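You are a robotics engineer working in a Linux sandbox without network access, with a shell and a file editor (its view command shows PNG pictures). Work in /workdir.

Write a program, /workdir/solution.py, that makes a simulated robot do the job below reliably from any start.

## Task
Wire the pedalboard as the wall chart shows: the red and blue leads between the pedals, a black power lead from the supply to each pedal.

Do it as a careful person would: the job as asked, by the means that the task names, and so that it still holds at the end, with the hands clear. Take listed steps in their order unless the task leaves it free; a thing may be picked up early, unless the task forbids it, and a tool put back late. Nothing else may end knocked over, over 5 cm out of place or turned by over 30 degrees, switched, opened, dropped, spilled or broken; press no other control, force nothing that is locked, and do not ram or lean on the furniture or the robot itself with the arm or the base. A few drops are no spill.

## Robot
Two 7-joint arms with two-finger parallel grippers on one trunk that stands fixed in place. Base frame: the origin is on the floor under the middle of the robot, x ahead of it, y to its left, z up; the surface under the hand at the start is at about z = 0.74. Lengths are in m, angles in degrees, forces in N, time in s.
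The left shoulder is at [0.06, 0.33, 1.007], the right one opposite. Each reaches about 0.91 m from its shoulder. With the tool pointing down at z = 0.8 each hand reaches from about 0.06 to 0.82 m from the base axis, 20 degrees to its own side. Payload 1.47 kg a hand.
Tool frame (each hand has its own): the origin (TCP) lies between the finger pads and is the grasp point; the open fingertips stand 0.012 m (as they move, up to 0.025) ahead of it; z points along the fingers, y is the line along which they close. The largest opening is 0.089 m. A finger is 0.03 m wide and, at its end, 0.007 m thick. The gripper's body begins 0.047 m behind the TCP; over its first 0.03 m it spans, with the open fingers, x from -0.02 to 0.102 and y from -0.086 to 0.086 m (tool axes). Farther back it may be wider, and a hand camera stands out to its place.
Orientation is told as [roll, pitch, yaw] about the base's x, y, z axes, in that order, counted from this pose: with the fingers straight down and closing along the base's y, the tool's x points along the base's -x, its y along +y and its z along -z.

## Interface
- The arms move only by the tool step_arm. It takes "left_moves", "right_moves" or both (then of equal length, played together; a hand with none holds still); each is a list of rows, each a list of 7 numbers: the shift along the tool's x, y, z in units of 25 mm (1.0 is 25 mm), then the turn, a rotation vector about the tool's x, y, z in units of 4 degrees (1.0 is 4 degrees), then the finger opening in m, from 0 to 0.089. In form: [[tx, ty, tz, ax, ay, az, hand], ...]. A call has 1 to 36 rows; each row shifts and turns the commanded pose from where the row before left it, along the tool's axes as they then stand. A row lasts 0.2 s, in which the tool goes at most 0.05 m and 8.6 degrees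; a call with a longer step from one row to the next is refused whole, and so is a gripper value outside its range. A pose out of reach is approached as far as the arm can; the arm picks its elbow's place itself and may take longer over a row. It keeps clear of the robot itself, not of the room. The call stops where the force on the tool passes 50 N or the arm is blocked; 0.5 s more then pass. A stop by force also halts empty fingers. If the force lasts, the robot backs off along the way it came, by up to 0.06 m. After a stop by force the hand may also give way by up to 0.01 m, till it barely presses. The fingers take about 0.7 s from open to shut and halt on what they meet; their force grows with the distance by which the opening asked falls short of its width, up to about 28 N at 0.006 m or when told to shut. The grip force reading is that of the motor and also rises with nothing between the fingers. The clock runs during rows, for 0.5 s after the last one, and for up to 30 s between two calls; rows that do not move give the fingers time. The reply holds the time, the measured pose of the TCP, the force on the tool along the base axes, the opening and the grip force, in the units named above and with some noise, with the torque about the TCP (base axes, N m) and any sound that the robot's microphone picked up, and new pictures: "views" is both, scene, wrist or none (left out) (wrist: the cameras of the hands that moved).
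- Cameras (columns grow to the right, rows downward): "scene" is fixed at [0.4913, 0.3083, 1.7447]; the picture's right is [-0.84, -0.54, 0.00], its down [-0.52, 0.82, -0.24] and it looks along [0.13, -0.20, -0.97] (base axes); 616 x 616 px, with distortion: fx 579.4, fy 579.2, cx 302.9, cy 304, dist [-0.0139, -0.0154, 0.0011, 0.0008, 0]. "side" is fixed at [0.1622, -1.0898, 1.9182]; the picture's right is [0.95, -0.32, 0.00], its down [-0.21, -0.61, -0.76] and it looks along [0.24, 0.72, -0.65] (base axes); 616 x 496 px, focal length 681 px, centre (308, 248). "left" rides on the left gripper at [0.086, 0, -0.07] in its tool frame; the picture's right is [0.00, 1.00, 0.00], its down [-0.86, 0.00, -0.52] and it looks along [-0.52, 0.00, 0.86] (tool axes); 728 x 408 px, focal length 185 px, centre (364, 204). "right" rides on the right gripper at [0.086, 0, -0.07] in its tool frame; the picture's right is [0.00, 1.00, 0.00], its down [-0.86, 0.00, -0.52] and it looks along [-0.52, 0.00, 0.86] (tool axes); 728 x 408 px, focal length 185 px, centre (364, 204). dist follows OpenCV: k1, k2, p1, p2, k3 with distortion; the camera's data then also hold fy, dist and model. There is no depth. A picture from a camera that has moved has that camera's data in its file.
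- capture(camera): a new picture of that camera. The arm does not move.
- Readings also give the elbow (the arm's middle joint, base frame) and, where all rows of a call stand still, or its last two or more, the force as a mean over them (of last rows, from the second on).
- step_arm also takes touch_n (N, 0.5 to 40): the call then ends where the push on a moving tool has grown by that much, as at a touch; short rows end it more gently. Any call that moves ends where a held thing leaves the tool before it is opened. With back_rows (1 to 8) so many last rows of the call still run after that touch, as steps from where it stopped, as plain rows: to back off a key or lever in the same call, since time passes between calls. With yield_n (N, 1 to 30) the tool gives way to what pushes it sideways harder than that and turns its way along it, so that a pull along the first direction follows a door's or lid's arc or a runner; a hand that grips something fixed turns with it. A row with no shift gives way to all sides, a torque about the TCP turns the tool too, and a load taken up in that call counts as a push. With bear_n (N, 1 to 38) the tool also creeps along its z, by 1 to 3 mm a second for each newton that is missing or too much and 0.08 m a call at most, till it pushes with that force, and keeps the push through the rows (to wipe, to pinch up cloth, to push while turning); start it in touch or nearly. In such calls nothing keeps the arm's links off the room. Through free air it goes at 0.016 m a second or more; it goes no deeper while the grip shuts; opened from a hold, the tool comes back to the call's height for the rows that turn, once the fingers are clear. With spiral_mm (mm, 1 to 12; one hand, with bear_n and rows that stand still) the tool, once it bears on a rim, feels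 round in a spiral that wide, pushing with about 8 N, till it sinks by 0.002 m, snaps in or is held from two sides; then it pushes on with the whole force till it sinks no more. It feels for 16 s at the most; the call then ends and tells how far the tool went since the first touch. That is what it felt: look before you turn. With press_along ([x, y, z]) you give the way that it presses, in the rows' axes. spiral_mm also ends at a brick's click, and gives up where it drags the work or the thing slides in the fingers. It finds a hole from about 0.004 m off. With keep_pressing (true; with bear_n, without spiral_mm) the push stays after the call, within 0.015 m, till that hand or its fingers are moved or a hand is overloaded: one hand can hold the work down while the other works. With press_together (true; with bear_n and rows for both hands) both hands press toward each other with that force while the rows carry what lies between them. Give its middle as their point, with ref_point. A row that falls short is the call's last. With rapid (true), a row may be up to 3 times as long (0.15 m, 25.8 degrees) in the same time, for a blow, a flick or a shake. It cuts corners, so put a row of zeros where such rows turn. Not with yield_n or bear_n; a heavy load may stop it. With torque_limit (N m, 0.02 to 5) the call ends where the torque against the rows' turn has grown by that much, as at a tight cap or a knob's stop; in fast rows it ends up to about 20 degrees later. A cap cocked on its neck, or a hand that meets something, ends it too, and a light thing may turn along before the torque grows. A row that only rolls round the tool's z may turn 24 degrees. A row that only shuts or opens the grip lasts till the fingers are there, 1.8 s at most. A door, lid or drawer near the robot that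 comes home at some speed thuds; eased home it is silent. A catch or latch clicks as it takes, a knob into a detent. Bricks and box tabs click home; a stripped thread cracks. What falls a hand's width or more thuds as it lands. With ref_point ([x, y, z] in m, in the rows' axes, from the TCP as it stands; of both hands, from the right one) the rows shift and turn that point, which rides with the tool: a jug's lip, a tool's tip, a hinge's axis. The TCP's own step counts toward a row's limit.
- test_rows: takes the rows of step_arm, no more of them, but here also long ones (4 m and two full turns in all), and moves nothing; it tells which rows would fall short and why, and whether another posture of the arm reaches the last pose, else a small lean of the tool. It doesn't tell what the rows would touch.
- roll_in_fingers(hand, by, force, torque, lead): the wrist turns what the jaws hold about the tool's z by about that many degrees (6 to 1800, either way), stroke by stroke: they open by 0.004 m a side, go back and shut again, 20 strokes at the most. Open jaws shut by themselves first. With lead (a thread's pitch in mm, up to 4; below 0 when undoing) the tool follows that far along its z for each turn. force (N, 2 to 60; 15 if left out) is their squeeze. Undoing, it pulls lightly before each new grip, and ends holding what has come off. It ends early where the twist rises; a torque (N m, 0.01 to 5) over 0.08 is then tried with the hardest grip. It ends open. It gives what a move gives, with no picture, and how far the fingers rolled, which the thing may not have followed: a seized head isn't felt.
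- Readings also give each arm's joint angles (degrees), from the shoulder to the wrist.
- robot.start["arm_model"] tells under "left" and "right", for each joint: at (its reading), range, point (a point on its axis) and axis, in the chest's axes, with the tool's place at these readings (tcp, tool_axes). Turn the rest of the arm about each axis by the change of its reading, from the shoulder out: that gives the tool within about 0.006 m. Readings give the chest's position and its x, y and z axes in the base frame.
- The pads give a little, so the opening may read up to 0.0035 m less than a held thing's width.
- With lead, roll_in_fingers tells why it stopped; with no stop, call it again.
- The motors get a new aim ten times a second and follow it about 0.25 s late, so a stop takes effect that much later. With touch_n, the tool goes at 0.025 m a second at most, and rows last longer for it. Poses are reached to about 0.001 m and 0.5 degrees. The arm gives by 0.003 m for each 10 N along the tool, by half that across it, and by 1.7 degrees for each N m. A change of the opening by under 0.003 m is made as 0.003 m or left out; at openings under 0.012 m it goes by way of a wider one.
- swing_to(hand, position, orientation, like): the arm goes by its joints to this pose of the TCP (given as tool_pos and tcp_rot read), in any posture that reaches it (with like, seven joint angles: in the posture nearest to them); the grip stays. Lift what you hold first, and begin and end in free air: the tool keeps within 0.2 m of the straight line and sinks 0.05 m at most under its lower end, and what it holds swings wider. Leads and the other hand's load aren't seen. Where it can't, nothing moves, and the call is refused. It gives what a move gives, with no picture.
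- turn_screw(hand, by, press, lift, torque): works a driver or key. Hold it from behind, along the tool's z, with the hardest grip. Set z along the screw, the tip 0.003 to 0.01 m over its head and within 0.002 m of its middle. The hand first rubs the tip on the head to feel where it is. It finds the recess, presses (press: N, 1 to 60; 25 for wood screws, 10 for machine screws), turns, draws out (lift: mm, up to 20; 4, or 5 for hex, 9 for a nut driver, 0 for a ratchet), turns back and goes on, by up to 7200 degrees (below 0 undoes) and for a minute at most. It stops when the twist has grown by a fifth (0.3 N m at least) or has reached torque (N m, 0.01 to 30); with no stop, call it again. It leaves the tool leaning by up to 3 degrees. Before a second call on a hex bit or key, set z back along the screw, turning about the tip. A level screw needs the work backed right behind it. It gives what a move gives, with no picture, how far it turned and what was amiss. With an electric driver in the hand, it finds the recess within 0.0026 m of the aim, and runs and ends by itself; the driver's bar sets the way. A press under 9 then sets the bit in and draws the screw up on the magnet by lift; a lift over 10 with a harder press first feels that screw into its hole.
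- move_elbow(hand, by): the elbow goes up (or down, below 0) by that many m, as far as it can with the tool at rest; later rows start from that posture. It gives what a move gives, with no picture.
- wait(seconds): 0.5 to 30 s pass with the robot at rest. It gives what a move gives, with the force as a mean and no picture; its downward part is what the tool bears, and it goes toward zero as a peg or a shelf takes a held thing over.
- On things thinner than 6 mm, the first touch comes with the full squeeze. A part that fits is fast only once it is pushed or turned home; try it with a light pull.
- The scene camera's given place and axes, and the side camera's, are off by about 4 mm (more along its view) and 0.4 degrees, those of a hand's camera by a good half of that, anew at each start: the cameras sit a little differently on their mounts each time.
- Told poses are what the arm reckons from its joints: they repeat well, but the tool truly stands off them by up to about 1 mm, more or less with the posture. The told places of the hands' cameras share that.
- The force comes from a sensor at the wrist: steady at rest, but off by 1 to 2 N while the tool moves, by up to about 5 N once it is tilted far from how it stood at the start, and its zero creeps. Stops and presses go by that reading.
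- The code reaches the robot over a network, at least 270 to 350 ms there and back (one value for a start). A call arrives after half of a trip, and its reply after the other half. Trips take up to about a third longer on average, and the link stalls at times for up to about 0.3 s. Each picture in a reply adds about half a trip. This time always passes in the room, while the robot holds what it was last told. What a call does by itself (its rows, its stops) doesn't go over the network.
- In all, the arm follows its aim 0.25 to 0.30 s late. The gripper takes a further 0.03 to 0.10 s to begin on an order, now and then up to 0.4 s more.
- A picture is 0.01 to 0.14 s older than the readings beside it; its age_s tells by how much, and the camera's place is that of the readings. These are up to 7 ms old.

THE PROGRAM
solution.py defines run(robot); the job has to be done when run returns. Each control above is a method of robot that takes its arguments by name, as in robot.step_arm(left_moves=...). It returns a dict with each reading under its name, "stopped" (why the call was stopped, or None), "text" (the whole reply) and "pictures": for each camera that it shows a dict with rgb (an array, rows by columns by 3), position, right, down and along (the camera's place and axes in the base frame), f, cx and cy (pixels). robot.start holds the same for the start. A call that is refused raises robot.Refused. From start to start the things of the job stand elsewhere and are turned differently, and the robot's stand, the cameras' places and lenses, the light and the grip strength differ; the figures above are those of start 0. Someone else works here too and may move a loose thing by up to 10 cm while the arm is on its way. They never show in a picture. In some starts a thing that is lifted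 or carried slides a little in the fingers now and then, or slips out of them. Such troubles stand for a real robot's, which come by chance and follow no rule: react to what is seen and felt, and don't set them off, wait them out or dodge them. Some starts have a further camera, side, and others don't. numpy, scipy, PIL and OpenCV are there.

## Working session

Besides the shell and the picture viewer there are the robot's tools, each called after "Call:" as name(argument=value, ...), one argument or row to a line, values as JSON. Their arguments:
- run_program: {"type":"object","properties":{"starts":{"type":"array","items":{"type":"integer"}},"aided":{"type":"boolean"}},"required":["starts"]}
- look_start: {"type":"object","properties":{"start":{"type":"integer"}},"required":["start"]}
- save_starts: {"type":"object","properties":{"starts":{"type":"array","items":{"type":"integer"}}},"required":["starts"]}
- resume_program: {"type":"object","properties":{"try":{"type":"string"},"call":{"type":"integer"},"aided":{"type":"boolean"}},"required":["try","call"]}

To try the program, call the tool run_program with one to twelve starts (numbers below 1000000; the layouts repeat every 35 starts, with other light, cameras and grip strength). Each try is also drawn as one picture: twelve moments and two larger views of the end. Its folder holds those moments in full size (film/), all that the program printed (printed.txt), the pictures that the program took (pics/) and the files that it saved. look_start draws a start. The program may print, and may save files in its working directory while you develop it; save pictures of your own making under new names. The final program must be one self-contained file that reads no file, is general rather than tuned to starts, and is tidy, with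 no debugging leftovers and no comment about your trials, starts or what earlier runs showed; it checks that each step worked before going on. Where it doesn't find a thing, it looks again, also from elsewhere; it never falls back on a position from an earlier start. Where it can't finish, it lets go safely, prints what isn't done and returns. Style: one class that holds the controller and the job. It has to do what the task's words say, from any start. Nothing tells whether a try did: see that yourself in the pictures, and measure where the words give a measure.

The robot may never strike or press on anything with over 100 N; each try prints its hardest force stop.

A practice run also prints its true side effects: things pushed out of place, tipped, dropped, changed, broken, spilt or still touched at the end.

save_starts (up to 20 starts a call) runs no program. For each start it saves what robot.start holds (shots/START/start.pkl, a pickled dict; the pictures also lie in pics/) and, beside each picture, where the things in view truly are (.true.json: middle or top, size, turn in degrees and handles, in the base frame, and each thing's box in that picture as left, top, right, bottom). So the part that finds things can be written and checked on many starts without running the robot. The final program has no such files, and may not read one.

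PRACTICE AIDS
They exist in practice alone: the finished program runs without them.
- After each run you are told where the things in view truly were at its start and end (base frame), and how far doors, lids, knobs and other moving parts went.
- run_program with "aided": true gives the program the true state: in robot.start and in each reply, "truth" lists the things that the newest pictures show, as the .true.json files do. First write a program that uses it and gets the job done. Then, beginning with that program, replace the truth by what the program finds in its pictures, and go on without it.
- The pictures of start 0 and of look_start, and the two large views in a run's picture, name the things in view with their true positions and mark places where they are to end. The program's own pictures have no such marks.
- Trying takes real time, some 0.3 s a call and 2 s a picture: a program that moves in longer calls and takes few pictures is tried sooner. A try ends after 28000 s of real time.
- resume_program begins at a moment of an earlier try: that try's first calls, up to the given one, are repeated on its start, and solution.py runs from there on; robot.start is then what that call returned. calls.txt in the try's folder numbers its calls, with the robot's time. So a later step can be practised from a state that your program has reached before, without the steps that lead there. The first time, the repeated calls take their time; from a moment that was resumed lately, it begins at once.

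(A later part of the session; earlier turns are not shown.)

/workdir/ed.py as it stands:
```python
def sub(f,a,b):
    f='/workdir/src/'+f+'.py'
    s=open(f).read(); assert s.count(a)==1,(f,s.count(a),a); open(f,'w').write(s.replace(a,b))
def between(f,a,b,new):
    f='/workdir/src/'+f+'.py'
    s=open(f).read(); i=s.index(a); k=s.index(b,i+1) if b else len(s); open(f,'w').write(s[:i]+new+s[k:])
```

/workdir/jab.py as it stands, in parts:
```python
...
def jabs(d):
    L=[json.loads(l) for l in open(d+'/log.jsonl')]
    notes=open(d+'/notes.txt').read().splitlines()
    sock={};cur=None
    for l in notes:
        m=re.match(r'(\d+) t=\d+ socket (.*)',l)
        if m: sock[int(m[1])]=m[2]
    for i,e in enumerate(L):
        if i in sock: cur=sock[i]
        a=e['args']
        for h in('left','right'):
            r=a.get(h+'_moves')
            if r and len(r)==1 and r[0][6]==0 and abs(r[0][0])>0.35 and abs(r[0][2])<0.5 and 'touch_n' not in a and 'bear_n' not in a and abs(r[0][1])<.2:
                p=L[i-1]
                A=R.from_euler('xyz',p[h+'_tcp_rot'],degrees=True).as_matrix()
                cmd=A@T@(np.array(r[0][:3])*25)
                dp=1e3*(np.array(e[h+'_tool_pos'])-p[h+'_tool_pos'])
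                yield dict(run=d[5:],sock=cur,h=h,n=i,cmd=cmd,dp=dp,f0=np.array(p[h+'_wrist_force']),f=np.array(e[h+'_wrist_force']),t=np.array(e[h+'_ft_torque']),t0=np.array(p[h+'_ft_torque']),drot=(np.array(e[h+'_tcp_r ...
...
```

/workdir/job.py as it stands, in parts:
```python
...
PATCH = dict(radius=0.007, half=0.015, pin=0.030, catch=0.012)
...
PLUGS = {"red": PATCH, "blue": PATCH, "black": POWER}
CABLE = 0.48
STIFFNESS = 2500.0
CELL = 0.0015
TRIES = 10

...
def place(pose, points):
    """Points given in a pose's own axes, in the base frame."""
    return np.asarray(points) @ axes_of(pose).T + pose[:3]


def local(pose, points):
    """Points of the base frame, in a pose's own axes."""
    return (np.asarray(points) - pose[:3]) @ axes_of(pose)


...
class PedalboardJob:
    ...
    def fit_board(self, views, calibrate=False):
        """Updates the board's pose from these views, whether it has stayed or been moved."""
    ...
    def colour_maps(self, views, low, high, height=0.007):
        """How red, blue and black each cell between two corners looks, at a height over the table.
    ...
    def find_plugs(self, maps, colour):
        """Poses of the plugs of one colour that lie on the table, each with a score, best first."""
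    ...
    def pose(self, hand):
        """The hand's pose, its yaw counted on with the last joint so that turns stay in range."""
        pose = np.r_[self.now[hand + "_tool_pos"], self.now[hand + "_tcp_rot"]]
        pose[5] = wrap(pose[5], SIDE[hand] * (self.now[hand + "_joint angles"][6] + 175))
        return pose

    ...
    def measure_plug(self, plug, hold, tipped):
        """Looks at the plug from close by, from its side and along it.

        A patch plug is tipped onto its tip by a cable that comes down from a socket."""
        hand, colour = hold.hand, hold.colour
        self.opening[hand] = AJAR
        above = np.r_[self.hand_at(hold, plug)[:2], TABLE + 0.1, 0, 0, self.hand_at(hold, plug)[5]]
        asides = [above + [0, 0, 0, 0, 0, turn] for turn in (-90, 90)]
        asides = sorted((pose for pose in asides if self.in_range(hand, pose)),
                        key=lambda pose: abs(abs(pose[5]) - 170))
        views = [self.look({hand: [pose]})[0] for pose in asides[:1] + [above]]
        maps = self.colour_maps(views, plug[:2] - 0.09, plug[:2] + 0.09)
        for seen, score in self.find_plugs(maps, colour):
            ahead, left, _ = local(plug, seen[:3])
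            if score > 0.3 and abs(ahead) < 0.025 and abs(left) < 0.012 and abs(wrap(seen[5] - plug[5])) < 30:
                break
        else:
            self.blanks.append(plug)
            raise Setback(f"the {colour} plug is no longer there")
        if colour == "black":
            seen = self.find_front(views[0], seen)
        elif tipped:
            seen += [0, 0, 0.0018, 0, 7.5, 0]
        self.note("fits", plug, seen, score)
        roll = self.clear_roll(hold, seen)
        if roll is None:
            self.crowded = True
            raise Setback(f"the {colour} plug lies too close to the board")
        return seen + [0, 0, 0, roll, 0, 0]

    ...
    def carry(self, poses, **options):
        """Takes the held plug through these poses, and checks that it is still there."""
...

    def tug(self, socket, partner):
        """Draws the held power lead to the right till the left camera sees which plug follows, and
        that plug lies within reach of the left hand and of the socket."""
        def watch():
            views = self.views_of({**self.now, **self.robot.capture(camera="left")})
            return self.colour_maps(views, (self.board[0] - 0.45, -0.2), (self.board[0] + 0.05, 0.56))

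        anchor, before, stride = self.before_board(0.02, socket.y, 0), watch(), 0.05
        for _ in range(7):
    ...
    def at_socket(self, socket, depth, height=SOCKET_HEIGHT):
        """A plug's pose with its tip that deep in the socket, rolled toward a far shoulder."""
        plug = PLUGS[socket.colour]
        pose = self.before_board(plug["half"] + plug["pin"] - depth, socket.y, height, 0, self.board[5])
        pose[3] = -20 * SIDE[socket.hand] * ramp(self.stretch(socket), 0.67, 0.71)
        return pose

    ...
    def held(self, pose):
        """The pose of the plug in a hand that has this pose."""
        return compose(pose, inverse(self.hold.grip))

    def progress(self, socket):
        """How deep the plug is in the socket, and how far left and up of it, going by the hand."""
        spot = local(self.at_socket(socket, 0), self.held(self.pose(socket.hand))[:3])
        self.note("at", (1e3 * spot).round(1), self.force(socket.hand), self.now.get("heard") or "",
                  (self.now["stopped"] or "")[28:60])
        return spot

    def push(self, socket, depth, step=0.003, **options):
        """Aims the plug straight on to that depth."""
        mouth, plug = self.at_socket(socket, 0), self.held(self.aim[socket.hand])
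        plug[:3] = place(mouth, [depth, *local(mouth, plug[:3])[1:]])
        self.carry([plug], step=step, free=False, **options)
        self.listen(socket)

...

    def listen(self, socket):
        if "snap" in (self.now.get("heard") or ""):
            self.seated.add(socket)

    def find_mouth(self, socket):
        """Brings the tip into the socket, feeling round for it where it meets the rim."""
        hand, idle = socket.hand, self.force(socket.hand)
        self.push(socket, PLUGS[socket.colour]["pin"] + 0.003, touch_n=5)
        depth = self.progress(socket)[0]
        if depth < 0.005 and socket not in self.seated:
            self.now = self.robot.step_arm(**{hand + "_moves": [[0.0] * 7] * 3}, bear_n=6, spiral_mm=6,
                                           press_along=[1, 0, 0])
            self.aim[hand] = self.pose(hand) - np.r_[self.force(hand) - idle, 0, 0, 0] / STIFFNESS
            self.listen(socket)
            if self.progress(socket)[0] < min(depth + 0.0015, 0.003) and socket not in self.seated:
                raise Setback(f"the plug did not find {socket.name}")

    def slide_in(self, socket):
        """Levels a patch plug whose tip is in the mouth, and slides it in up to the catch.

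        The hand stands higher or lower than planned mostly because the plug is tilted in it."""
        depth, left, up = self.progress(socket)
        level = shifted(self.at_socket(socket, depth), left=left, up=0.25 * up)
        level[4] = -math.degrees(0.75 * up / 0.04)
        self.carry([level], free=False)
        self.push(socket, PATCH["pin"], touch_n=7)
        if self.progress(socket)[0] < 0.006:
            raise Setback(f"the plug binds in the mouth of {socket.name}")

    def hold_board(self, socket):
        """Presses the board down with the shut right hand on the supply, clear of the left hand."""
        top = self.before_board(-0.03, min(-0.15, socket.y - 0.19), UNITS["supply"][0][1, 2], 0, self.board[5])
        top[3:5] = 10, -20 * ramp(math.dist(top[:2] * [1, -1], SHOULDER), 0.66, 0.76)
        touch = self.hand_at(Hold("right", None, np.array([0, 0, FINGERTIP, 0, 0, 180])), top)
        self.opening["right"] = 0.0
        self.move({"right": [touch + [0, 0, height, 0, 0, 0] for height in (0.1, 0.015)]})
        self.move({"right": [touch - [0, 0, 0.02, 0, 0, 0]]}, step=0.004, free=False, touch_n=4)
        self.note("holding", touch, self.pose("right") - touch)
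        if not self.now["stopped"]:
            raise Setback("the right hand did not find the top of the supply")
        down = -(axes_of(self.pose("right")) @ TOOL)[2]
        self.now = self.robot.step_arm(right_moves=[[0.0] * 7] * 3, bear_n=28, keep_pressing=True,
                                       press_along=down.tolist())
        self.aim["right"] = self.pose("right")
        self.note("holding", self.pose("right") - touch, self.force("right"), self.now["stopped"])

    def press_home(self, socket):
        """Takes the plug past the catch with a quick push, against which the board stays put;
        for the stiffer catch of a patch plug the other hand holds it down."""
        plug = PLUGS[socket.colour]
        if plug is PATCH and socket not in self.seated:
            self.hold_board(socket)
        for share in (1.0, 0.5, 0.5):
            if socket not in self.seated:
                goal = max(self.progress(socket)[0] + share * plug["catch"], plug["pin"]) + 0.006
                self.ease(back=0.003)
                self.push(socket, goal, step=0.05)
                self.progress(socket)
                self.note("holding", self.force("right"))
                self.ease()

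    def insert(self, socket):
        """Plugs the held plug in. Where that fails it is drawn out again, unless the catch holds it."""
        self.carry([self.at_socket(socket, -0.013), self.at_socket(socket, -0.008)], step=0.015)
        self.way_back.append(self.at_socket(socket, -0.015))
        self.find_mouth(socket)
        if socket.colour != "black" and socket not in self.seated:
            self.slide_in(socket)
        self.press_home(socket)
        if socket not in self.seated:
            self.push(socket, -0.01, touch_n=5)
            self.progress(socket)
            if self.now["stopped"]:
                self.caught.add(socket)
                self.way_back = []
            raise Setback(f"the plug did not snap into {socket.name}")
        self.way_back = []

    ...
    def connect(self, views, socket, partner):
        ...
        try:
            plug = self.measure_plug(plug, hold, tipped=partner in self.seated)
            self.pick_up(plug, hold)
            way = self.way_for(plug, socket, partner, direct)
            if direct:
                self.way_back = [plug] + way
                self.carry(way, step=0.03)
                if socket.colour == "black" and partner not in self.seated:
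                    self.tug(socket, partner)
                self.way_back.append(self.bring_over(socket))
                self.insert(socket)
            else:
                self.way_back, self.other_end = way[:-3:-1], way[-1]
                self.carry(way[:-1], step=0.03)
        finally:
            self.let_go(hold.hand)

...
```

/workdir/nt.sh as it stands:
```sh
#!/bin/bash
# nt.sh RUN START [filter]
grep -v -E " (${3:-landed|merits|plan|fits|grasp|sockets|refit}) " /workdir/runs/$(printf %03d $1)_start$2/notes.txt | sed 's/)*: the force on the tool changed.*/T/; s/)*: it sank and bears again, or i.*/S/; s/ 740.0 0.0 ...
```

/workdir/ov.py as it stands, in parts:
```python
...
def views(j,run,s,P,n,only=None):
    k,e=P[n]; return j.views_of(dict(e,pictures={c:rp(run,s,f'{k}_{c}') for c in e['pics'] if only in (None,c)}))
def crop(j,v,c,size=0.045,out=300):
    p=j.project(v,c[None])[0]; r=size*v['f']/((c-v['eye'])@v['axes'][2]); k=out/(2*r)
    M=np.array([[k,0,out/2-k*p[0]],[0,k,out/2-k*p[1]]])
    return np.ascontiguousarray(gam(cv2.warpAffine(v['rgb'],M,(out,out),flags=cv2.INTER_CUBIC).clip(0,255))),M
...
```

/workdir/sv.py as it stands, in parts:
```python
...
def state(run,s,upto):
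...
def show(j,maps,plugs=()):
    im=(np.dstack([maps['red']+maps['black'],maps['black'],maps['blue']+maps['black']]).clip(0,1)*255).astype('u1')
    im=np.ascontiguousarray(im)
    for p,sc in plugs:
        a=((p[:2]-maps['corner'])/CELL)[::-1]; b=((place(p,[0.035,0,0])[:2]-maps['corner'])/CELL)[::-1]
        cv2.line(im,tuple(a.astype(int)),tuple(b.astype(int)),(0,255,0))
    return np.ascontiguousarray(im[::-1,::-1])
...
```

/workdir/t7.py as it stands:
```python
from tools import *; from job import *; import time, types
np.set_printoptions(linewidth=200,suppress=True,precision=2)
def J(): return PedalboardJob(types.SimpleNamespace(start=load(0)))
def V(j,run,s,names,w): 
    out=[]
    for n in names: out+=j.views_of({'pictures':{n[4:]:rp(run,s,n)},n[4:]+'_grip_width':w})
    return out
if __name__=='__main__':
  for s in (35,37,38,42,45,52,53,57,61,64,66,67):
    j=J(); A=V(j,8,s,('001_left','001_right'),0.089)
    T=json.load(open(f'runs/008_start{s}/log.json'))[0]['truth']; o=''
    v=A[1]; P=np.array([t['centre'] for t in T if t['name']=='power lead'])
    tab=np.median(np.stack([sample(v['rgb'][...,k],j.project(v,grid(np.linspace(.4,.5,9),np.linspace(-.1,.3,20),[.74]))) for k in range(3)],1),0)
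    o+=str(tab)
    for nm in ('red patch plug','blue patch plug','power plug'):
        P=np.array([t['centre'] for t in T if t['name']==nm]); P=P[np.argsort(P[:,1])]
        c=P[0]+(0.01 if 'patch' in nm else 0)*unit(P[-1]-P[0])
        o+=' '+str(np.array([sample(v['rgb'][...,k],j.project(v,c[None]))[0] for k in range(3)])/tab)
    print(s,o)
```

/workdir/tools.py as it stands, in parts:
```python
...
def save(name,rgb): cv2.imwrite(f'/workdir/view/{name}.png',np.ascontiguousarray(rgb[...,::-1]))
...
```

```bash
cd /workdir && grep -h -H SETBACK runs/02[0-3]_*/notes.txt | sed 's/runs\///; s/\/notes.txt//' | cut -c1-130; python jab.py 023 "9V|supply" | awk '{print}' | cut -c1-120 | head -30
```

```text
021_start117:131 t=330 SETBACK the plug did not snap into tuner 9V
021_start121:115 t=290 SETBACK the fingers landed on something beside the black plug
021_start121:125 t=318 SETBACK the fingers landed on something beside the black plug
021_start121:135 t=344 SETBACK the fingers landed on something beside the black plug
021_start121:145 t=369 SETBACK the fingers landed on something beside the black plug
021_start121:155 t=395 SETBACK the fingers landed on something beside the black plug
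021_start121:165 t=421 SETBACK the fingers landed on something beside the black plug
021_start121:175 t=449 SETBACK the fingers landed on something beside the black plug
021_start121:241 t=638 SETBACK the fingers landed on something beside the black plug
021_start121:245 t=650 SETBACK no loose black plug is in sight and in reach
021_start121:249 t=660 SETBACK no loose black plug is in sight and in reach
021_start121:259 t=690 SETBACK the fingers landed on something beside the black plug
021_start121:263 t=700 SETBACK no loose black plug is in sight and in reach
021_start121:273 t=728 SETBACK the fingers landed on something beside the black plug
021_start131:69 t=165 SETBACK the plug did not snap into compressor OUT
021_start131:201 t=505 SETBACK the plug did not snap into supply 1
021_start131:226 t=572 SETBACK the plug did not snap into supply 1
021_start131:229 t=580 SETBACK the board was not found
021_start131:254 t=647 SETBACK the plug did not snap into supply 1
022_start121:126 t=304 SETBACK the fingers landed on something beside the black plug
022_start121:193 t=493 SETBACK the plug did not find compressor 9V
022_start152:107 t=268 SETBACK the black plug cannot be gripped where it lies
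022_start152:122 t=305 SETBACK the black plug cannot be gripped where it lies
022_start152:137 t=344 SETBACK the black plug cannot be gripped where it lies
022_start152:141 t=355 SETBACK there is no room to take the black cable either
022_start152:145 t=367 SETBACK the black plug cannot be gripped where it lies
022_start152:194 t=506 SETBACK the plug did not find compressor 9V
023_start186:201 t=504 SETBACK the black plug is no longer there
023_start187:117 t=282 SETBACK the fingers landed on something beside the black plug
023_start187:145 t=360 SETBACK the black plug slipped out of the fingers
023_start187:225 t=584 SETBACK the fingers landed on something beside the black plug
023_start189:32 t=77 SETBACK the plug did not snap into tuner OUT
023_start189:75 t=167 SETBACK the plug did not snap into compressor IN
178 100 suppy 3 x0.72 cmd13 def [-5.2 -0.6  0. ] F0 [-0.8  0.5] F [-18.5  -5.9   7. ] dp-0.8 SNAP
178 119 tune 9V x0.67 cmd15 def [-3.2  0.1 -0.8] F0 [-1.3 -3.7] F [-9.   0.1 -4.1] dp-0.4 SNAP
178 137 suppy 2 x0.72 cmd13 def [-4.  -0.6 -0. ] F0 [-0.5 -0.3] F [-13.1  -4.8   4.6] dp-0.7 SNAP
178 155 comp 9V x0.69 cmd15 def [-6.7 -1.1 -0.1] F0 [-1.5 -2.1] F [-18.7   2.9   3.8] dp-0.8 SNAP
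178 173 suppy 1 x0.72 cmd13 def [-6.2 -0.6 -0.1] F0 [1.9 0. ] F [-15.1  -6.2   6.9] dp-0.8 SNAP
178 192 over 9V x0.70 cmd16 def [-7.1 -1.3 -0.7] F0 [-1.8  0.8] F [-16.6   2.1   2.9] dp-0.9 SNAP
179 102 suppy 3 x0.58 cmd15 def [-6.7  0.7 -0.4] F0 [-0.5 -0.3] F [-15.9  -3.1   6.7] dp-0.7 SNAP
179 121 tune 9V x0.60 cmd14 def [-6.   0.6 -0. ] F0 [-0.7 -0.2] F [-16.7   0.9   6.6] dp-0.8 SNAP
179 140 suppy 2 x0.58 cmd14 def [-6.7  0.7 -0.2] F0 [ 1.6 -0.2] F [-14.3  -3.9   6.9] dp-0.8 SNAP
179 159 comp 9V x0.60 cmd14 def [-5.2  0.1 -0.1] F0 [-2.4 -3.8] F [-17.4   1.4   2.5] dp-0.7 SNAP
179 178 suppy 1 x0.59 cmd15 def [-5.8  0.7 -0. ] F0 [-1.3  0.4] F [-16.6  -4.3   6.9] dp-0.6 SNAP
179 197 over 9V x0.59 cmd13 def [-7.3  0.5 -0.2] F0 [1.3 0.3] F [-15.4   4.8   7.9] dp-0.8 SNAP
180 105 suppy 3 x0.65 cmd13 def [-4.4  0.1 -0.5] F0 [-2.  -2.8] F [-12.3  -2.    1.8] dp-0.6 SNAP
180 124 tune 9V x0.64 cmd15 def [-6.6  0.  -0.9] F0 [-1.4  1. ] F [-16.5  -1.3   6.1] dp-1.0 SNAP
180 142 suppy 2 x0.65 cmd14 def [-7.2  0.1  0.1] F0 [1.5 0.5] F [-14.5  -5.3   7.2] dp-0.8 SNAP
180 161 comp 9V x0.64 cmd16 def [-6.7  0.  -1.7] F0 [-0.9 -0.4] F [-20.5   0.1   5.8] dp-1.2 SNAP
180 180 suppy 1 x0.65 cmd15 def [-6.   0.4 -0.5] F0 [-1.2  2.3] F [-14.9  -4.2   8.4] dp-0.8 SNAP
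180 198 over 9V x0.64 cmd16 def [-7.1 -0.1 -1.5] F0 [-1.2  1. ] F [-19.    2.9   6.2] dp-1.1 SNAP
181 101 suppy 3 x0.66 cmd13 def [-4.8  0.1 -0.1] F0 [-0.3  0.7] F [-10.7  -3.1   3.8] dp-0.6 SNAP
181 120 tune 9V x0.67 cmd16 def [-4.1  0.8  0.1] F0 [-1.7 -3.2] F [-13.4   2.5   0.9] dp-0.6 SNAP
181 139 suppy 2 x0.66 cmd16 def [-5.8  0.3 -0.1] F0 [-0.4 -0.4] F [-14.   -3.2   5.3] dp-0.8 SNAP
181 157 comp 9V x0.67 cmd15 def [-6.4  0.4  0. ] F0 [-1.8  0.1] F [-21.5   2.    7.4] dp-1.0 SNAP
181 176 suppy 1 x0.67 cmd16 def [-5.9  0.2 -1.3] F0 [-0.3 -0.4] F [-13.9  -4.4   3.8] dp-0.8 SNAP
181 194 over 9V x0.67 cmd15 def [-6.4  0.1  0.5] F0 [-1.4 -0.6] F [-19.    1.8   5.5] dp-1.0 SNAP
184 112 suppy 3 x0.66 cmd13 def [-4.1 -0.5  0. ] F0 [-1.1 -5.6] F [-10.7   0.9  -1.9] dp-0.5 SNAP
184 145 tune 9V x0.65 cmd15 def [-6.3 -0.3  0.2] F0 [-1.4 -0.3] F [-19.7  -2.4   5.8] dp-1.0 SNAP
184 164 suppy 2 x0.66 cmd13 def [-5.  -0.1 -0. ] F0 [-0.8 -0.3] F [-15.9  -2.4   6.6] dp-0.7 SNAP
184 183 comp 9V x0.65 cmd14 def [-5.7 -0.2  0.3] F0 [-3.6 -2.9] F [-19.1  -1.    2.2] dp-0.8 SNAP
184 201 suppy 1 x0.66 cmd13 def [-5.1 -0.1 -0.1] F0 [-0.7 -0.2] F [-12.3  -3.8   4.2] dp-0.5 SNAP
184 220 over 9V x0.66 cmd14 def [-3.9 -1.  -0.1] F0 [-2.8 -7. ] F [-12.3   0.3  -5.5] dp-0.4 SNAP
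```

```bash
cd /workdir && cp -r src src_v5_hold && python - <<'E'
from ed import *
f='src/d_job.py'
between(f,"    def push(self, socket, depth, step=0.003, **options):","    def listen(self, socket):",'''    def push(self, socket, plug, depth, step=0.003, **options):
        """Aims the plug, from this pose, straight on to that depth."""
        mouth = self.at_socket(socket, 0)
        goal = np.r_[place(mouth, [depth, *local(mouth, plug[:3])[1:]]), plug[3:]]
        self.carry([goal], step=step, free=False, **options)
        self.listen(socket)

''')
between(f,"    def hold_board(self, socket):","    def insert(self, socket):",'''    def press_home(self, socket):
        """Takes the plug past the catch with a quick push, against which the board stays put.

        The push is aimed upward by as much as the arm sags under it, lest the pin jam."""
        plug, straight = PLUGS[socket.colour], self.held(self.pose(socket.hand))
        for share in (1.0, 0.5, 0.5):
            if socket not in self.seated:
                depth = self.progress(socket)[0]
                goal = max(depth + share * plug["catch"], plug["pin"]) + 0.006
                self.push(socket, straight, depth - 0.003, step=0.05)
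                self.push(socket, straight - SAG, goal, step=0.05)
                self.push(socket, straight, self.progress(socket)[0], step=0.05)

''')
sub(f,'''self.push(socket, PLUGS[socket.colour]["pin"] + 0.003, touch_n=5)''','''self.push(socket, self.held(self.aim[hand]), PLUGS[socket.colour]["pin"] + 0.003, touch_n=5)''')
sub(f,'''self.push(socket, PATCH["pin"], touch_n=7)''','''self.push(socket, level, PATCH["pin"], touch_n=7)''')
sub(f,'''self.push(socket, -0.01, touch_n=5)''','''self.push(socket, self.held(self.aim[socket.hand]), -0.01, touch_n=5)''')
sub(f,"def tug(self, socket, partner):","def tug(self, socket):")
sub(f,"self.tug(socket, partner)","self.tug(socket)")
sub(f,'''            self.blanks.append(plug)
''','''            self.crowded = any(math.dist(plug[:2], blank[:2]) < 0.02 for blank in self.blanks)
            self.blanks.append(plug)
''')
sub('src/a_head.py',"STIFFNESS = 2500.0\n","STIFFNESS = 2500.0\nSAG = np.array([0, 0, -0.003, 0, 1.1, 0])\n")
E
cat ed.py; grep -n "ease\|hold_board" src/d_job.py; python mk.py job.py && python mk.py solution.py dev1
```

```text
def sub(f,a,b):
    f='/workdir/src/'+f+'.py'
    s=open(f).read(); assert s.count(a)==1,(f,s.count(a),a); open(f,'w').write(s.replace(a,b))
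def between(f,a,b,new):
    f='/workdir/src/'+f+'.py'
    s=open(f).read(); i=s.index(a); k=s.index(b,i+1) if b else len(s); open(f,'w').write(s[:i]+new+s[k:])
370:    def ease(self, back=0.0):
403:    def hold_board(self, socket):
425:            self.hold_board(socket)
429:                self.ease(back=0.003)
433:                self.ease()Traceback (most recent call last):
  File "<stdin>", line 3, in <module>
  File "/workdir/ed.py", line 6, in between
    s=open(f).read(); i=s.index(a); k=s.index(b,i+1) if b else len(s); open(f,'w').write(s[:i]+new+s[k:])
      ~~~~^^^
FileNotFoundError: [Errno 2] No such file or directory: '/workdir/src/src/d_job.py.py'
```

Call:
run_program(
  starts=[187,189,184,131],
  aided=true,
)

```text
start 187: the program ran to its end; ended at 602 s after 253 calls; force stops 1, the hardest at 50 N; side effects: none; picture: runs/025_start187/film.png
truly, at the start (base frame, m): red patch lead middle [0.57, 0.275, 0.744]; red patch plug middle [0.57, 0.383, 0.747], turned -2.0 degrees; red patch plug middle [0.57, 0.167, 0.747], turned -5.0 degrees; blue patch lead middle [0.616, -0.076, 0.744]; blue patch plug middle [0.593, 0.029, 0.747], turned 16.0 degrees; blue patch plug middle [0.64, -0.182, 0.747], turned 10.0 degrees; power lead middle [0.524, 0.185, 0.742]; power plug middle [0.524, 0.441, 0.746], turned 0.0 degrees; power plug middle [0.521, -0.071, 0.746], turned 180.0 degrees; power lead middle [0.593, 0.072, 0.742]; power plug middle [0.625, 0.325, 0.746], turned -7.0 degrees; power plug middle [0.56, -0.182, 0.746], turned 173.0 degrees; power lead middle [0.464, 0.102, 0.742]; power plug middle [0.418, 0.354, 0.746], turned 10.0 degrees; power plug middle [0.508, -0.15, 0.746], turned -170.0 degrees; polishing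 cloth middle [0.597, -0.315, 0.752], its own corners [[0.548, -0.215, 0.742], [0.492, -0.39, 0.741], [0.696, -0.408, 0.741], [0.689, -0.222, 0.741]], 44% lying open
truly, at the end (base frame, m): red patch lead middle [0.606, 0.245, 0.777]; red patch plug middle [0.673, 0.228, 0.782], turned 94.0 degrees; red patch plug middle [0.67, 0.28, 0.782], turned 119.0 degrees; blue patch lead middle [0.613, 0.127, 0.777]; blue patch plug middle [0.678, 0.162, 0.782], turned -83.0 degrees; blue patch plug middle [0.681, 0.11, 0.782], turned -86.0 degrees; power lead middle [0.479, 0.178, 0.744]; power plug middle [0.506, 0.431, 0.746], turned -15.0 degrees; power plug middle [0.494, -0.077, 0.746], turned -168.0 degrees; power lead middle [0.498, -0.052, 0.752]; power plug middle [0.483, 0.132, 0.746], turned -20.0 degrees; power plug middle [0.684, -0.081, 0.782], turned -76.0 degrees; power lead middle [0.449, 0.099, 0.742]; power plug middle [0.419, 0.353, 0.746], turned 7.0 degrees; power plug middle [0.508, -0.147, 0.746], turned -160.0 degrees; polishing cloth middle [0.597, -0.315, 0.752], its own corners [[0.548, -0.215, 0.742], [0.492, -0.39, 0.741], [0.696, -0.408, 0.741], [0.689, -0.222, 0.741]], 44% lying open
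Setback: the plug did not snap into compressor IN
Setback: the black plug is no longer there
Setback: the black plug is no longer there
Setback: the black plug is no longer there
Setback: the black plug is no longer there
Setback: the black plug is no longer there
Setback: the grip on the black plug is 0.0 mm wide
Setback: the black plug is no longer there
Setback: the black plug is no longer there
Not done: no plug is home in tuner 9V, supply 2, compressor 9V, supply 1, overdrive 9V
time 601.4

start 189: the program ran to its end; ended at 773 s after 380 calls; force stops 2, the hardest at 50 N; side effects: none; picture: runs/025_start189/film.png
truly, at the start (base frame, m): red patch lead middle [0.597, 0.269, 0.744]; red patch plug middle [0.583, 0.376, 0.747], turned 5.0 degrees; red patch plug middle [0.611, 0.162, 0.747], turned 2.0 degrees; blue patch lead middle [0.599, -0.036, 0.744]; blue patch plug middle [0.612, 0.071, 0.747], turned -9.0 degrees; blue patch plug middle [0.587, -0.143, 0.747], turned -13.0 degrees; power lead middle [0.506, 0.07, 0.742]; power plug middle [0.518, 0.325, 0.746], turned -3.0 degrees; power plug middle [0.49, -0.185, 0.746], turned 176.0 degrees; power lead middle [0.485, 0.142, 0.745]; power plug middle [0.475, 0.395, 0.746], turned 1.0 degrees; power plug middle [0.573, -0.085, 0.746], turned -133.0 degrees; power lead middle [0.424, 0.069, 0.742]; power plug middle [0.397, 0.323, 0.746], turned 6.0 degrees; power plug middle [0.448, -0.186, 0.746], turned -174.0 degrees; polishing cloth middle [0.597, -0.315, 0.752], its own corners [[0.548, -0.215, 0.742], [0.492, -0.39, 0.741], [0.696, -0.408, 0.741], [0.689, -0.222, 0.741]], 44% lying open
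truly, at the end (base frame, m): red patch lead middle [0.604, 0.204, 0.777]; red patch plug middle [0.672, 0.186, 0.782], turned -85.0 degrees; red patch plug middle [0.669, 0.238, 0.782], turned -88.0 degrees; blue patch lead middle [0.611, 0.086, 0.777]; blue patch plug middle [0.676, 0.12, 0.782], turned -81.0 degrees; blue patch plug middle [0.679, 0.068, 0.782], turned -89.0 degrees; power lead middle [0.502, 0.071, 0.742]; power plug middle [0.519, 0.325, 0.746], turned -3.0 degrees; power plug middle [0.491, -0.183, 0.746], turned -177.0 degrees; power lead middle [0.474, 0.146, 0.744]; power plug middle [0.468, 0.393, 0.746], turned 171.0 degrees; power plug middle [0.563, -0.089, 0.746], turned 28.0 degrees; power lead middle [0.418, 0.068, 0.742]; power plug middle [0.397, 0.323, 0.746], turned 6.0 degrees; power plug middle [0.448, -0.186, 0.746], turned -174.0 degrees; polishing cloth middle [0.597, -0.315, 0.752], its own corners [[0.548, -0.215, 0.742], [0.492, -0.39, 0.741], [0.696, -0.408, 0.741], [0.689, -0.222, 0.741]], 44% lying open
Setback: the plug did not snap into tuner OUT
Setback: the plug did not snap into overdrive IN
Not done: no plug is home in overdrive IN, supply 3, tuner 9V, supply 2, compressor 9V, supply 1, overdrive 9V
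time 772.4

start 184: the program ran to its end; ended at 694 s after 289 calls; force stops 1, the hardest at 50 N; side effects: none; picture: runs/025_start184/film.png
truly, at the start (base frame, m): red patch lead middle [0.608, 0.29, 0.744]; red patch plug middle [0.607, 0.398, 0.747], turned -2.0 degrees; red patch plug middle [0.608, 0.182, 0.747], turned -5.0 degrees; blue patch lead middle [0.589, 0.032, 0.744]; blue patch plug middle [0.572, 0.139, 0.747], turned 6.0 degrees; blue patch plug middle [0.605, -0.075, 0.747], turned 3.0 degrees; power lead middle [0.53, 0.137, 0.742]; power plug middle [0.524, 0.393, 0.746], turned 1.0 degrees; power plug middle [0.533, -0.119, 0.746], turned -179.0 degrees; power lead middle [0.482, 0.126, 0.742]; power plug middle [0.475, 0.381, 0.746], turned 1.0 degrees; power plug middle [0.487, -0.13, 0.746], turned -179.0 degrees; power lead middle [0.442, 0.044, 0.742]; power plug middle [0.413, 0.298, 0.746], turned 6.0 degrees; power plug middle [0.467, -0.211, 0.746], turned -174.0 degrees; polishing cloth middle [0.598, -0.315, 0.752], its own corners [[0.548, -0.215, 0.742], [0.492, -0.389, 0.741], [0.696, -0.408, 0.741], [0.689, -0.222, 0.741]], 44% lying open
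truly, at the end (base frame, m): red patch lead middle [0.616, 0.227, 0.778]; red patch plug middle [0.683, 0.205, 0.782], turned 89.0 degrees; red patch plug middle [0.682, 0.257, 0.782], turned -94.0 degrees; blue patch lead middle [0.613, 0.109, 0.777]; blue patch plug middle [0.682, 0.139, 0.782], turned -89.0 degrees; blue patch plug middle [0.678, 0.087, 0.782], turned -91.0 degrees; power lead middle [0.593, 0.093, 0.757]; power plug middle [0.675, 0.29, 0.782], turned -90.0 degrees; power plug middle [0.671, -0.103, 0.782], turned -96.0 degrees; power lead middle [0.551, 0.047, 0.758]; power plug middle [0.674, 0.172, 0.782], turned -91.0 degrees; power plug middle [0.671, -0.07, 0.782], turned -93.0 degrees; power lead middle [0.542, -0.003, 0.758]; power plug middle [0.673, 0.054, 0.781], turned -80.0 degrees; power plug middle [0.672, -0.036, 0.782], turned -101.0 degrees; polishing cloth middle [0.598, -0.315, 0.752], its own corners [[0.548, -0.215, 0.742], [0.492, -0.389, 0.741], [0.696, -0.408, 0.741], [0.689, -0.222, 0.741]], 44% lying open
Setback: the plug did not snap into tuner OUT
All ten plugs are home.
time 693.5

start 131: the program ran to its end; ended at 648 s after 250 calls; force stops 0; side effects: none; picture: runs/025_start131/film.png
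truly, at the start (base frame, m): red patch lead middle [0.617, 0.298, 0.744]; red patch plug middle [0.628, 0.405, 0.747], turned -8.0 degrees; red patch plug middle [0.607, 0.19, 0.747], turned -11.0 degrees; blue patch lead middle [0.629, -0.064, 0.744]; blue patch plug middle [0.628, 0.044, 0.747], turned -2.0 degrees; blue patch plug middle [0.63, -0.172, 0.747], turned -5.0 degrees; power lead middle [0.58, 0.08, 0.742]; power plug middle [0.567, 0.336, 0.746], turned 2.0 degrees; power plug middle [0.59, -0.175, 0.746], turned -178.0 degrees; power lead middle [0.536, 0.18, 0.742]; power plug middle [0.509, 0.434, 0.746], turned 6.0 degrees; power plug middle [0.561, -0.074, 0.746], turned -174.0 degrees; power lead middle [0.479, 0.056, 0.742]; power plug middle [0.472, 0.311, 0.746], turned 1.0 degrees; power plug middle [0.484, -0.2, 0.746], turned -179.0 degrees; pedalboard middle [0.759, 0.17, 0.778], turned -81.0 degrees
truly, at the end (base frame, m): red patch lead middle [0.624, 0.265, 0.777]; red patch plug middle [0.693, 0.255, 0.782], turned 99.0 degrees; red patch plug middle [0.684, 0.307, 0.782], turned 104.0 degrees; blue patch lead middle [0.643, 0.148, 0.777]; blue patch plug middle [0.703, 0.19, 0.782], turned -78.0 degrees; blue patch plug middle [0.712, 0.138, 0.782], turned -80.0 degrees; power lead middle [0.624, 0.129, 0.757]; power plug middle [0.671, 0.337, 0.782], turned -78.0 degrees; power plug middle [0.735, -0.051, 0.782], turned -83.0 degrees; power lead middle [0.59, 0.079, 0.758]; power plug middle [0.69, 0.221, 0.782], turned -80.0 degrees; power plug middle [0.73, -0.018, 0.782], turned -81.0 degrees; power lead middle [0.589, 0.031, 0.761]; power plug middle [0.709, 0.105, 0.783], turned -83.0 degrees; power plug middle [0.724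, 0.016, 0.782], turned -79.0 degrees; polishing cloth middle [0.648, -0.315, 0.752], its own corners [[0.598, -0.215, 0.742], [0.542, -0.389, 0.741], [0.746, -0.408, 0.741], [0.739, -0.222, 0.741]], 44% lying open
All ten plugs are home.
time 647.4
```

```bash
cd /workdir && ./nt.sh 25 187 "landed|grasp|refit|holding|sockets" | sed -n '/socket supply 3/,$p' | head -90 | cut -c1-130
```

```text
135 t=306 socket supply 3
135 t=306 merits (560 -182) 2.70 (509 -148) 2.66 (523 -72) 2.47 (419 355) 1.05 (304 -297) 1.00 (523 433) 0.98 (626 331) 0.91 (362 
135 t=306 plan [560.8 -182.0 746.0 0.0 0.0 270.0] right [ 0. 0. 180.] True
138 t=314 fits [560.8 -182.0 746.0 0.0 0.0 270.0] [560.8 -181.0 746.0 0.0 0.0 270.0] 0.6431539
145 t=324 watch [511.3 -152.0 746.0 0.0 0.0 282.0] 0.8319202 0.8351783 0.0770
145 t=324 watch [523.3 -74.0 746.0 0.0 0.0 270.0] 0.82630306 0.82854354 0.1420
145 t=324 watch [523.3 431.5 746.0 0.0 0.0 78.0] 0.56593853 0.57456297 0.6436
145 t=324 watch [620.8 292.0 746.0 0.0 0.0 84.0] 0.5516204 -0.09221374 0.5066
145 t=324 watch [421.3 349.0 746.0 0.0 0.0 96.0] 0.53559244 0.50169855 0.5771
145 t=324 watch [506.8 -123.5 746.0 0.0 0.0 90.0] 0.43009096 0.4851258 0.1028
145 t=324 watch [331.3 34.0 746.0 0.0 0.0 36.0] 0.38132307 0.34954923 0.3357
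145 t=324 watch [527.8 -48.5 746.0 0.0 0.0 78.0] 0.34120768 0.40463704 0.1658
145 t=324 watch [305.8 14.5 746.0 0.0 0.0 222.0] 0.33926225 0.3663877 0.3404
145 t=324 watch [584.8 484.0 746.0 0.0 0.0 168.0] 0.21018806 0.20533955 0.6954
145 t=324 follower [620.8 292.0 746.0 0.0 0.0 84.0] -0.0680
148 t=332 at [-1.3 -0.4 -0.4] [ 0.3 -0.4 -0.3] T
149 t=343 at [7. 0.3 1.6] [-2.8 -1.5 -2.4] S
151 t=346 at [12.8 0.3 0.8] [-10.2 -1.2 5.6] snap 
158 t=361 socket tuner 9V
158 t=361 merits (619 290) 5.25 (362 188) 0.57 (509 -147) -0.81 (419 353) -0.86 (521 434) -0.89 (523 -72) -0.90
158 t=361 pull [619.4 290.5 746.0 0.0 0.0 84.0] [609.4 191.1 746.0 0.0 0.0 84.0] left 17
161 t=371 pulling [0.2 -0.4 -1.1 0.1 0.2 0.0]
162 t=372 pulling 0.0025
165 t=384 pulled [-0.1 -1.6 10.6 0.1 0.2 0.0] 0.0025
171 t=395 socket tuner 9V
171 t=395 merits (489 200) 3.12 (452 -17) 1.63 (446 41) 1.45 (425 -432) 1.30 (498 -74) 1.19 (488 -81) 0.98 (491 -60) 0.97 (509 -14
171 t=395 plan [489.7 200.5 746.0 0.0 0.0 72.0] left [ 0. 0. 180.] True
175 t=405 SETBACK the black plug is no longer there
179 t=414 socket tuner 9V
179 t=414 merits (491 200) 5.17 (477 142) 1.18 (498 -68) 1.17 (452 -12) 1.09 (446 43) 1.02 (488 -81) 0.98 (309 -300) 0.71 (420 355
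179 t=414 plan [491.1 200.5 746.0 0.0 0.0 72.0] left [ 0. 0. 180.] True
183 t=425 SETBACK the black plug is no longer there
187 t=435 socket tuner 9V
187 t=435 merits (490 200) 4.67 (477 160) 2.47 (453 -18) 1.49 (498 -68) 1.16 (445 41) 1.06 (445 8) 1.02 (361 187) 0.66 (420 353) -
187 t=435 plan [491.0 200.5 746.0 0.0 0.0 72.0] left [ 0. 0. 180.] True
191 t=446 SETBACK the black plug is no longer there
194 t=453 socket tuner 9V
194 t=453 merits (490 202) 4.12 (476 160) 2.39 (502 -90) 1.68 (445 38) 1.57 (451 -14) 1.55 (497 -68) 1.19 (487 -81) 0.96 (508 -147
194 t=453 plan [490.4 202.0 746.0 0.0 0.0 72.0] left [ 0. 0. 180.] True
198 t=463 SETBACK the black plug is no longer there
202 t=472 socket tuner 9V
202 t=472 merits (490 200) 3.66 (477 157) 2.28 (450 49) 1.35 (502 -90) 1.21 (498 -68) 1.17 (451 -12) 1.15 (309 -300) 0.73 (420 355
202 t=472 plan [490.6 200.5 746.0 0.0 0.0 72.0] left [ 0. 0. 180.] True
206 t=483 SETBACK the black plug is no longer there
209 t=491 socket tuner 9V
209 t=491 merits (477 160) 2.51 (490 200) 1.94 (487 -81) 1.23 (451 -14) 1.20 (498 -68) 1.15 (445 41) 1.05 (361 187) 0.76 (513 433)
209 t=491 plan [477.3 160.0 746.0 0.0 0.0 96.0] left [ 0. 0. 180.] True
212 t=499 fits [477.3 160.0 746.0 0.0 0.0 96.0] [477.6 147.2 746.0 0.0 0.0 102.0] 0.54013896
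220 t=515 SETBACK the grip on the black plug is 0.0 mm wide
224 t=526 socket tuner 9V
224 t=526 merits (472 172) 2.64 (508 431) 2.20 (499 -91) 1.69 (456 -21) 1.58 (421 -434) 1.29 (496 -68) 1.17 (450 35) 0.97 (480 202
224 t=526 plan [472.5 172.0 746.0 0.0 0.0 240.0] left [ 0. 0. 180.] True
228 t=536 SETBACK the black plug is no longer there
231 t=545 socket tuner 9V
231 t=545 merits (472 160) 2.81 (508 430) 2.20 (483 203) 2.14 (499 -91) 1.51 (496 -68) 1.16 (450 38) 1.14 (453 -20) 0.87 (309 -299
231 t=545 plan [472.5 160.0 746.0 0.0 0.0 102.0] left [ 0. 0. 180.] True
235 t=556 SETBACK the black plug is no longer there
239 t=567 socket tuner 9V
239 t=567 merits (474 154) 2.19 (507 430) 2.10 (500 -93) 1.44 (497 -68) 1.19 (450 37) 1.09 (453 -21) 1.06 (362 191) 0.63 (482 202)
239 t=567 pull [467.9 138.6 746.0 0.0 0.0 84.0] [462.4 83.8 746.0 0.0 0.0 84.0] left 24
242 t=578 pulling [-0.1 0.2 -0.7 0.2 0.1 0.0]
243 t=580 pulling 0.0031
245 t=585 pulled [-0.1 -1.0 10.2 0.0 0.0 -0.1] 0.0031
```

```bash
cd /workdir && ./nt.sh 25 189 "landed|grasp|refit|holding" | sed -n '/socket overdrive IN/,$p' | head -60 | cut -c1-130
```

```text
121 t=274 socket overdrive IN
121 t=274 plan [506.8 8.5 747.0 0.0 0.0 240.0] left [ 0. 0. 180.] True
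124 t=284 fits [506.8 8.5 747.0 0.0 0.0 240.0] [508.3 13.0 748.8 0.0 7.5 240.0] 0.88124824
131 t=303 at [13.8 0.7 -0.6] [ 5.1 0.7 -3.3] T
133 t=305 at [15.6 0.9 -0.2] [ 5.1 0.7 -2. ] T
136 t=312 at [15.6 0.8 -0.3] [ 2.3 0.1 -1.6] 
138 t=314 at [30.2 0.6 -1.3] [-10.1 1.9 1.3] 
139 t=315 at [30.8 0.7 -1.4] [ 2.5 -0.5 -1.9] snap 
141 t=317 at [32.2 0.6 -1.6] [-25.6 4.4 6.2] 
142 t=319 at [32.1 0.6 -1.7] [ 2.3 -0.3 -1.9] 
144 t=321 at [32.6 0.5 -1.8] [-27.5 4.4 6.4] 
146 t=323 at [30.7 0.7 -1.9] [-5.8 2.2 1. ] T
149 t=330 SETBACK the plug did not snap into overdrive IN
153 t=339 sockets [732.8 96.5 2.5] 4/0.89 4/0.90 4/0.88 5/0.83 [(117, 0.46, 3.0, 0.0), (114, 0.44, 3.0, 0.0)]
153 t=339 socket overdrive IN
162 t=359 at [17.8 0.3 -0.3] [ 1.8 0.5 -1.8] 
164 t=361 at [24.2 0.1 -2.7] [-26.8 3.9 5.2] 
165 t=362 at [24.1 0.3 -2.8] [ 3.4 -0.5 0.1] 
167 t=364 at [24.6 0.3 -2.7] [-27.9 3.9 8. ] 
168 t=366 at [24.6 0.4 -2.9] [ 4. 0.4 -0.3] 
170 t=368 at [25.1 0.3 -3. ] [-28.4 4.7 7.6] 
178 t=384 sockets [733.6 96.3 2.4] 4/0.70 4/0.94 4/0.90 4/0.93 [(133, 0.52, 3.0, -0.0), (131, 0.51, 3.0, -0.0)]
178 t=384 socket overdrive IN
187 t=407 at [17.8 0.5 0.1] [ 2.2 -0.1 -1.7] 
189 t=409 at [23.8 0.3 -2.2] [-23.9 3.4 3.1] 
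190 t=410 at [23.7 0.3 -2.2] [ 4.5 -1.6 -0.2] 
192 t=412 at [24.8 0.1 -2.7] [-27.2 3.9 7.4] 
193 t=413 at [24.8 0.2 -2.7] [ 2.8 -0.8 0.2] 
195 t=416 at [25.2 0.1 -2.5] [-28.3 3.9 7.3] 
203 t=434 sockets [734.7 96.3 2.5] 4/0.96 4/0.78 4/0.91 4/0.94 [(119, 0.51, 4.0, -0.0), (124, 0.53, 4.0, -0.0)]
203 t=434 socket overdrive IN
212 t=456 at [18.2 0.4 0.2] [ 1.8 0. -1.9] 
214 t=458 at [23.8 0. -2.2] [-26.2 3.8 3.5] 
215 t=459 at [23.8 0.1 -2. ] [ 3.9 -0.5 0. ] 
217 t=461 at [24.6 0.2 -2.5] [-27.4 4.9 6.5] 
218 t=462 at [24.6 0.3 -2.7] [ 2.9 -0.2 0. ] 
220 t=464 at [25.6 0.3 -2.8] [-27.1 4.1 9.4] 
228 t=483 sockets [736.3 96.5 2.5] 5/0.95 5/0.91 4/0.92 4/0.96 [(115, 0.45, 4.0, -0.0), (119, 0.47, 4.0, -0.0)]
228 t=483 socket overdrive IN
237 t=503 at [17.9 0.1 -0. ] [ 2.2 0. -2. ] 
239 t=505 at [23.7 0.3 -2.4] [-26.4 3.7 5. ] 
240 t=506 at [23.7 0.3 -2.4] [ 2.3 -0.1 -0.1] 
242 t=509 at [24.2 0.1 -2.6] [-27.8 4.4 7.2] 
243 t=510 at [24.2 0.1 -2.8] [ 2.4 -0.3 -0.1] 
245 t=512 at [24.7 -0. -2.6] [-28.1 4.5 6.7] 
253 t=529 sockets [734.8 96.7 2.9] 5/0.65 4/0.84 4/0.82 4/0.87 [(122, 0.47, 1.0, -0.0), (121, 0.47, 1.0, -0.0)]
253 t=529 socket overdrive IN
262 t=548 at [18.2 0.1 -0.1] [ 2.1 0.3 -2. ] 
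264 t=551 at [24.7 0. -2.8] [ 5.3 0. -0.3] ): the force on the tool passed 
265 t=552 at [24.7 0. -2.8] [ 4.6 0. -0.2] 
267 t=554 at [26.4 -0.5 -3.1] [-22.4 3.5 5.6] 
268 t=556 at [26.5 -0.4 -3.1] [ 4.5 0.4 -0.4] 
270 t=558 at [27.9 -0.8 -3.4] [-22.4 4. 5.6] 
278 t=577 sockets [739.8 96.0 2.9] 5/0.97 5/0.83 5/0.94 4/0.95 [(113, 0.48, 6.0, -1.0), (113, 0.48, 6.0, -1.0)]
278 t=577 socket overdrive IN
287 t=600 at [18.1 0.4 0.2] [ 2.3 -0.2 -1.8] 
289 t=602 at [24.5 0. -2.4] [ 4.6 -0.1 -0.2] ): the force on the tool passed 
290 t=603 at [24.5 0. -2.4] [ 4.4 -0.1 -0.3] 
292 t=605 at [26.7 -0.9 -2.8] [-21.2 3. 7.9] 
293 t=606 at [26.8 -0.9 -2.8] [ 4.2 -0.2 -0.1] 
```

```bash
cd /workdir && cat sv.py; cat ov.py | head -50
```

```text
from ov import *
import sys
def state(run,s,upto):
    j=J(); P=picsof(run,s); ks=list(P)
    j.board=j.search_board(views(j,run,s,P,0)); j.fit_board(views(j,run,s,P,ks[1])+views(j,run,s,P,ks[2]),True)
    names=[]
    for l in open(f'runs/{run:03d}_start{s}/notes.txt'):
        w=l.split()
        if w[2]=='socket' and int(w[0])<upto: names.append(' '.join(w[3:]))
    S={x.name:x for p in WIRING for x in p}
    j.seated={S[n] for n in names if n!=names[-1]}
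    return j,P
def show(j,maps,plugs=()):
    im=(np.dstack([maps['red']+maps['black'],maps['black'],maps['blue']+maps['black']]).clip(0,1)*255).astype('u1')
    im=np.ascontiguousarray(im)
    for p,sc in plugs:
        a=((p[:2]-maps['corner'])/CELL)[::-1]; b=((place(p,[0.035,0,0])[:2]-maps['corner'])/CELL)[::-1]
        cv2.line(im,tuple(a.astype(int)),tuple(b.astype(int)),(0,255,0))
    return np.ascontiguousarray(im[::-1,::-1])
if __name__=='__main__':
    run,s=int(sys.argv[1]),int(sys.argv[2]); ims=[]
    for a in sys.argv[3:]:
        n,col=a.split(':'); n=int(n)
        j,P=state(run,s,n); V=views(j,run,s,P,n-1)+views(j,run,s,P,n); j.fit_board(V)
        maps=j.colour_maps(V,(j.board[0]-0.45,-0.5),(j.board[0]+0.05,0.56)); F=j.find_plugs(maps,col)
        print(n,[(np.round(p[[0,1,5]]*[1e3,1e3,1]).tolist(),round(float(sc),2)) for p,sc in F])
        ims+=[show(j,maps,F),gam(V[2 if V[2]['name']=='left' else 3]['rgb'].astype('u1'))[:333]]
    save('a',montage(ims,2))
from t7 import *
from lg import L
import glob,os
def picsof(run,s):
    """call number -> {camera: picture}"""
    G=L(run,s); files=sorted(glob.glob(f'/workdir/runs/{run:03d}_start{s}/pics/*.json')); files=[f for f in files if 'true' not in f]
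    nums=sorted({os.path.basename(f).split('_')[0] for f in files},key=int)
    calls=[e for e in G if e['pics']]
    assert len(nums)==len(calls),(len(nums),len(calls))
    return {e['n']:(k,e) for k,e in zip(nums,calls)}
def views(j,run,s,P,n,only=None):
    k,e=P[n]; return j.views_of(dict(e,pictures={c:rp(run,s,f'{k}_{c}') for c in e['pics'] if only in (None,c)}))
def crop(j,v,c,size=0.045,out=300):
    p=j.project(v,c[None])[0]; r=size*v['f']/((c-v['eye'])@v['axes'][2]); k=out/(2*r)
    M=np.array([[k,0,out/2-k*p[0]],[0,k,out/2-k*p[1]]])
    return np.ascontiguousarray(gam(cv2.warpAffine(v['rgb'],M,(out,out),flags=cv2.INTER_CUBIC).clip(0,255))),M
if __name__=='__main__':
  ims=[]
  for s,ns,col in ((13,(24,25,42,43),'red'),(13,(68,69,103,104),'blue'),(70,(7,8,71,72),'red')):
    j=J(); P=picsof(12,s)
    for n in ns:
        if n not in P: print('no',n,list(P)); continue
        v=views(j,12,s,P,n,'left')[0]; e=P[n][1]
        T=[t for t in e['truth'] if t['name']==col+' patch plug']; t=min(T,key=lambda t:math.dist(t['centre'][:2],e['left_tool_pos'][:2]))
        ims.append(label(crop(j,v,np.array(t['centre']),0.06,360)[0],f"{s}/{n} t{t['tilt']}"))
  save('a',montage(ims,4))
```

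```bash
cd /workdir && python - <<'E'
from sv import *
j,P=state(25,187,171); print(list(P)[-40:])
V=views(j,25,187,P,170)+views(j,25,187,P,171); j.fit_board(V)
maps=j.colour_maps(V,(j.board[0]-0.45,-0.2),(j.board[0]+0.05,0.5)); F=j.find_plugs(maps,'black')
print([(np.round(p[[0,1,5]]*[1e3,1e3,1]).tolist(),round(float(sc),2)) for p,sc in F])
e=P[171][1]; print([(t['name'],t['centre']) for t in e['truth'] if t['name']=='power plug'])
ims=[show(j,maps,F)]
c=np.array([0.485,0.17,0.746])
for n in (171,173,174):
    v=views(j,25,187,P,n,'left')[0]; ims.append(crop(j,v,c,0.1,333)[0])
save('a',np.hstack([i.astype('u1')[:333] for i in ims]))
E
```

```text
[145, 146, 157, 158, 170, 171, 173, 174, 178, 179, 181, 182, 186, 187, 189, 190, 193, 194, 196, 197, 201, 202, 204, 205, 208, 209, 211, 212, 223, 224, 226, 227, 230, 231, 233, 234, 238, 239, 250, 251]
[([509.0, -148.0, 288.0], 0.87), ([514.0, 435.0, 78.0], 0.79), ([490.0, 200.0, 72.0], 0.73), ([421.0, 354.0, 96.0], 0.64), ([499.0, -74.0, 84.0], 0.51), ([452.0, -17.0, 276.0], 0.35), ([491.0, -60.0, 120.0], 0.34), ([488.0, -82.0, 144.0], 0.33), ([446.0, 41.0, 246.0], 0.31), ([476.0, 157.0, 96.0], 0.31)]
[('power plug', [0.513, 0.434, 0.746]), ('power plug', [0.498, -0.076, 0.746]), ('power plug', [0.492, 0.201, 0.747]), ('power plug', [0.684, -0.081, 0.782]), ('power plug', [0.42, 0.353, 0.746]), ('power plug', [0.508, -0.146, 0.746])]
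```

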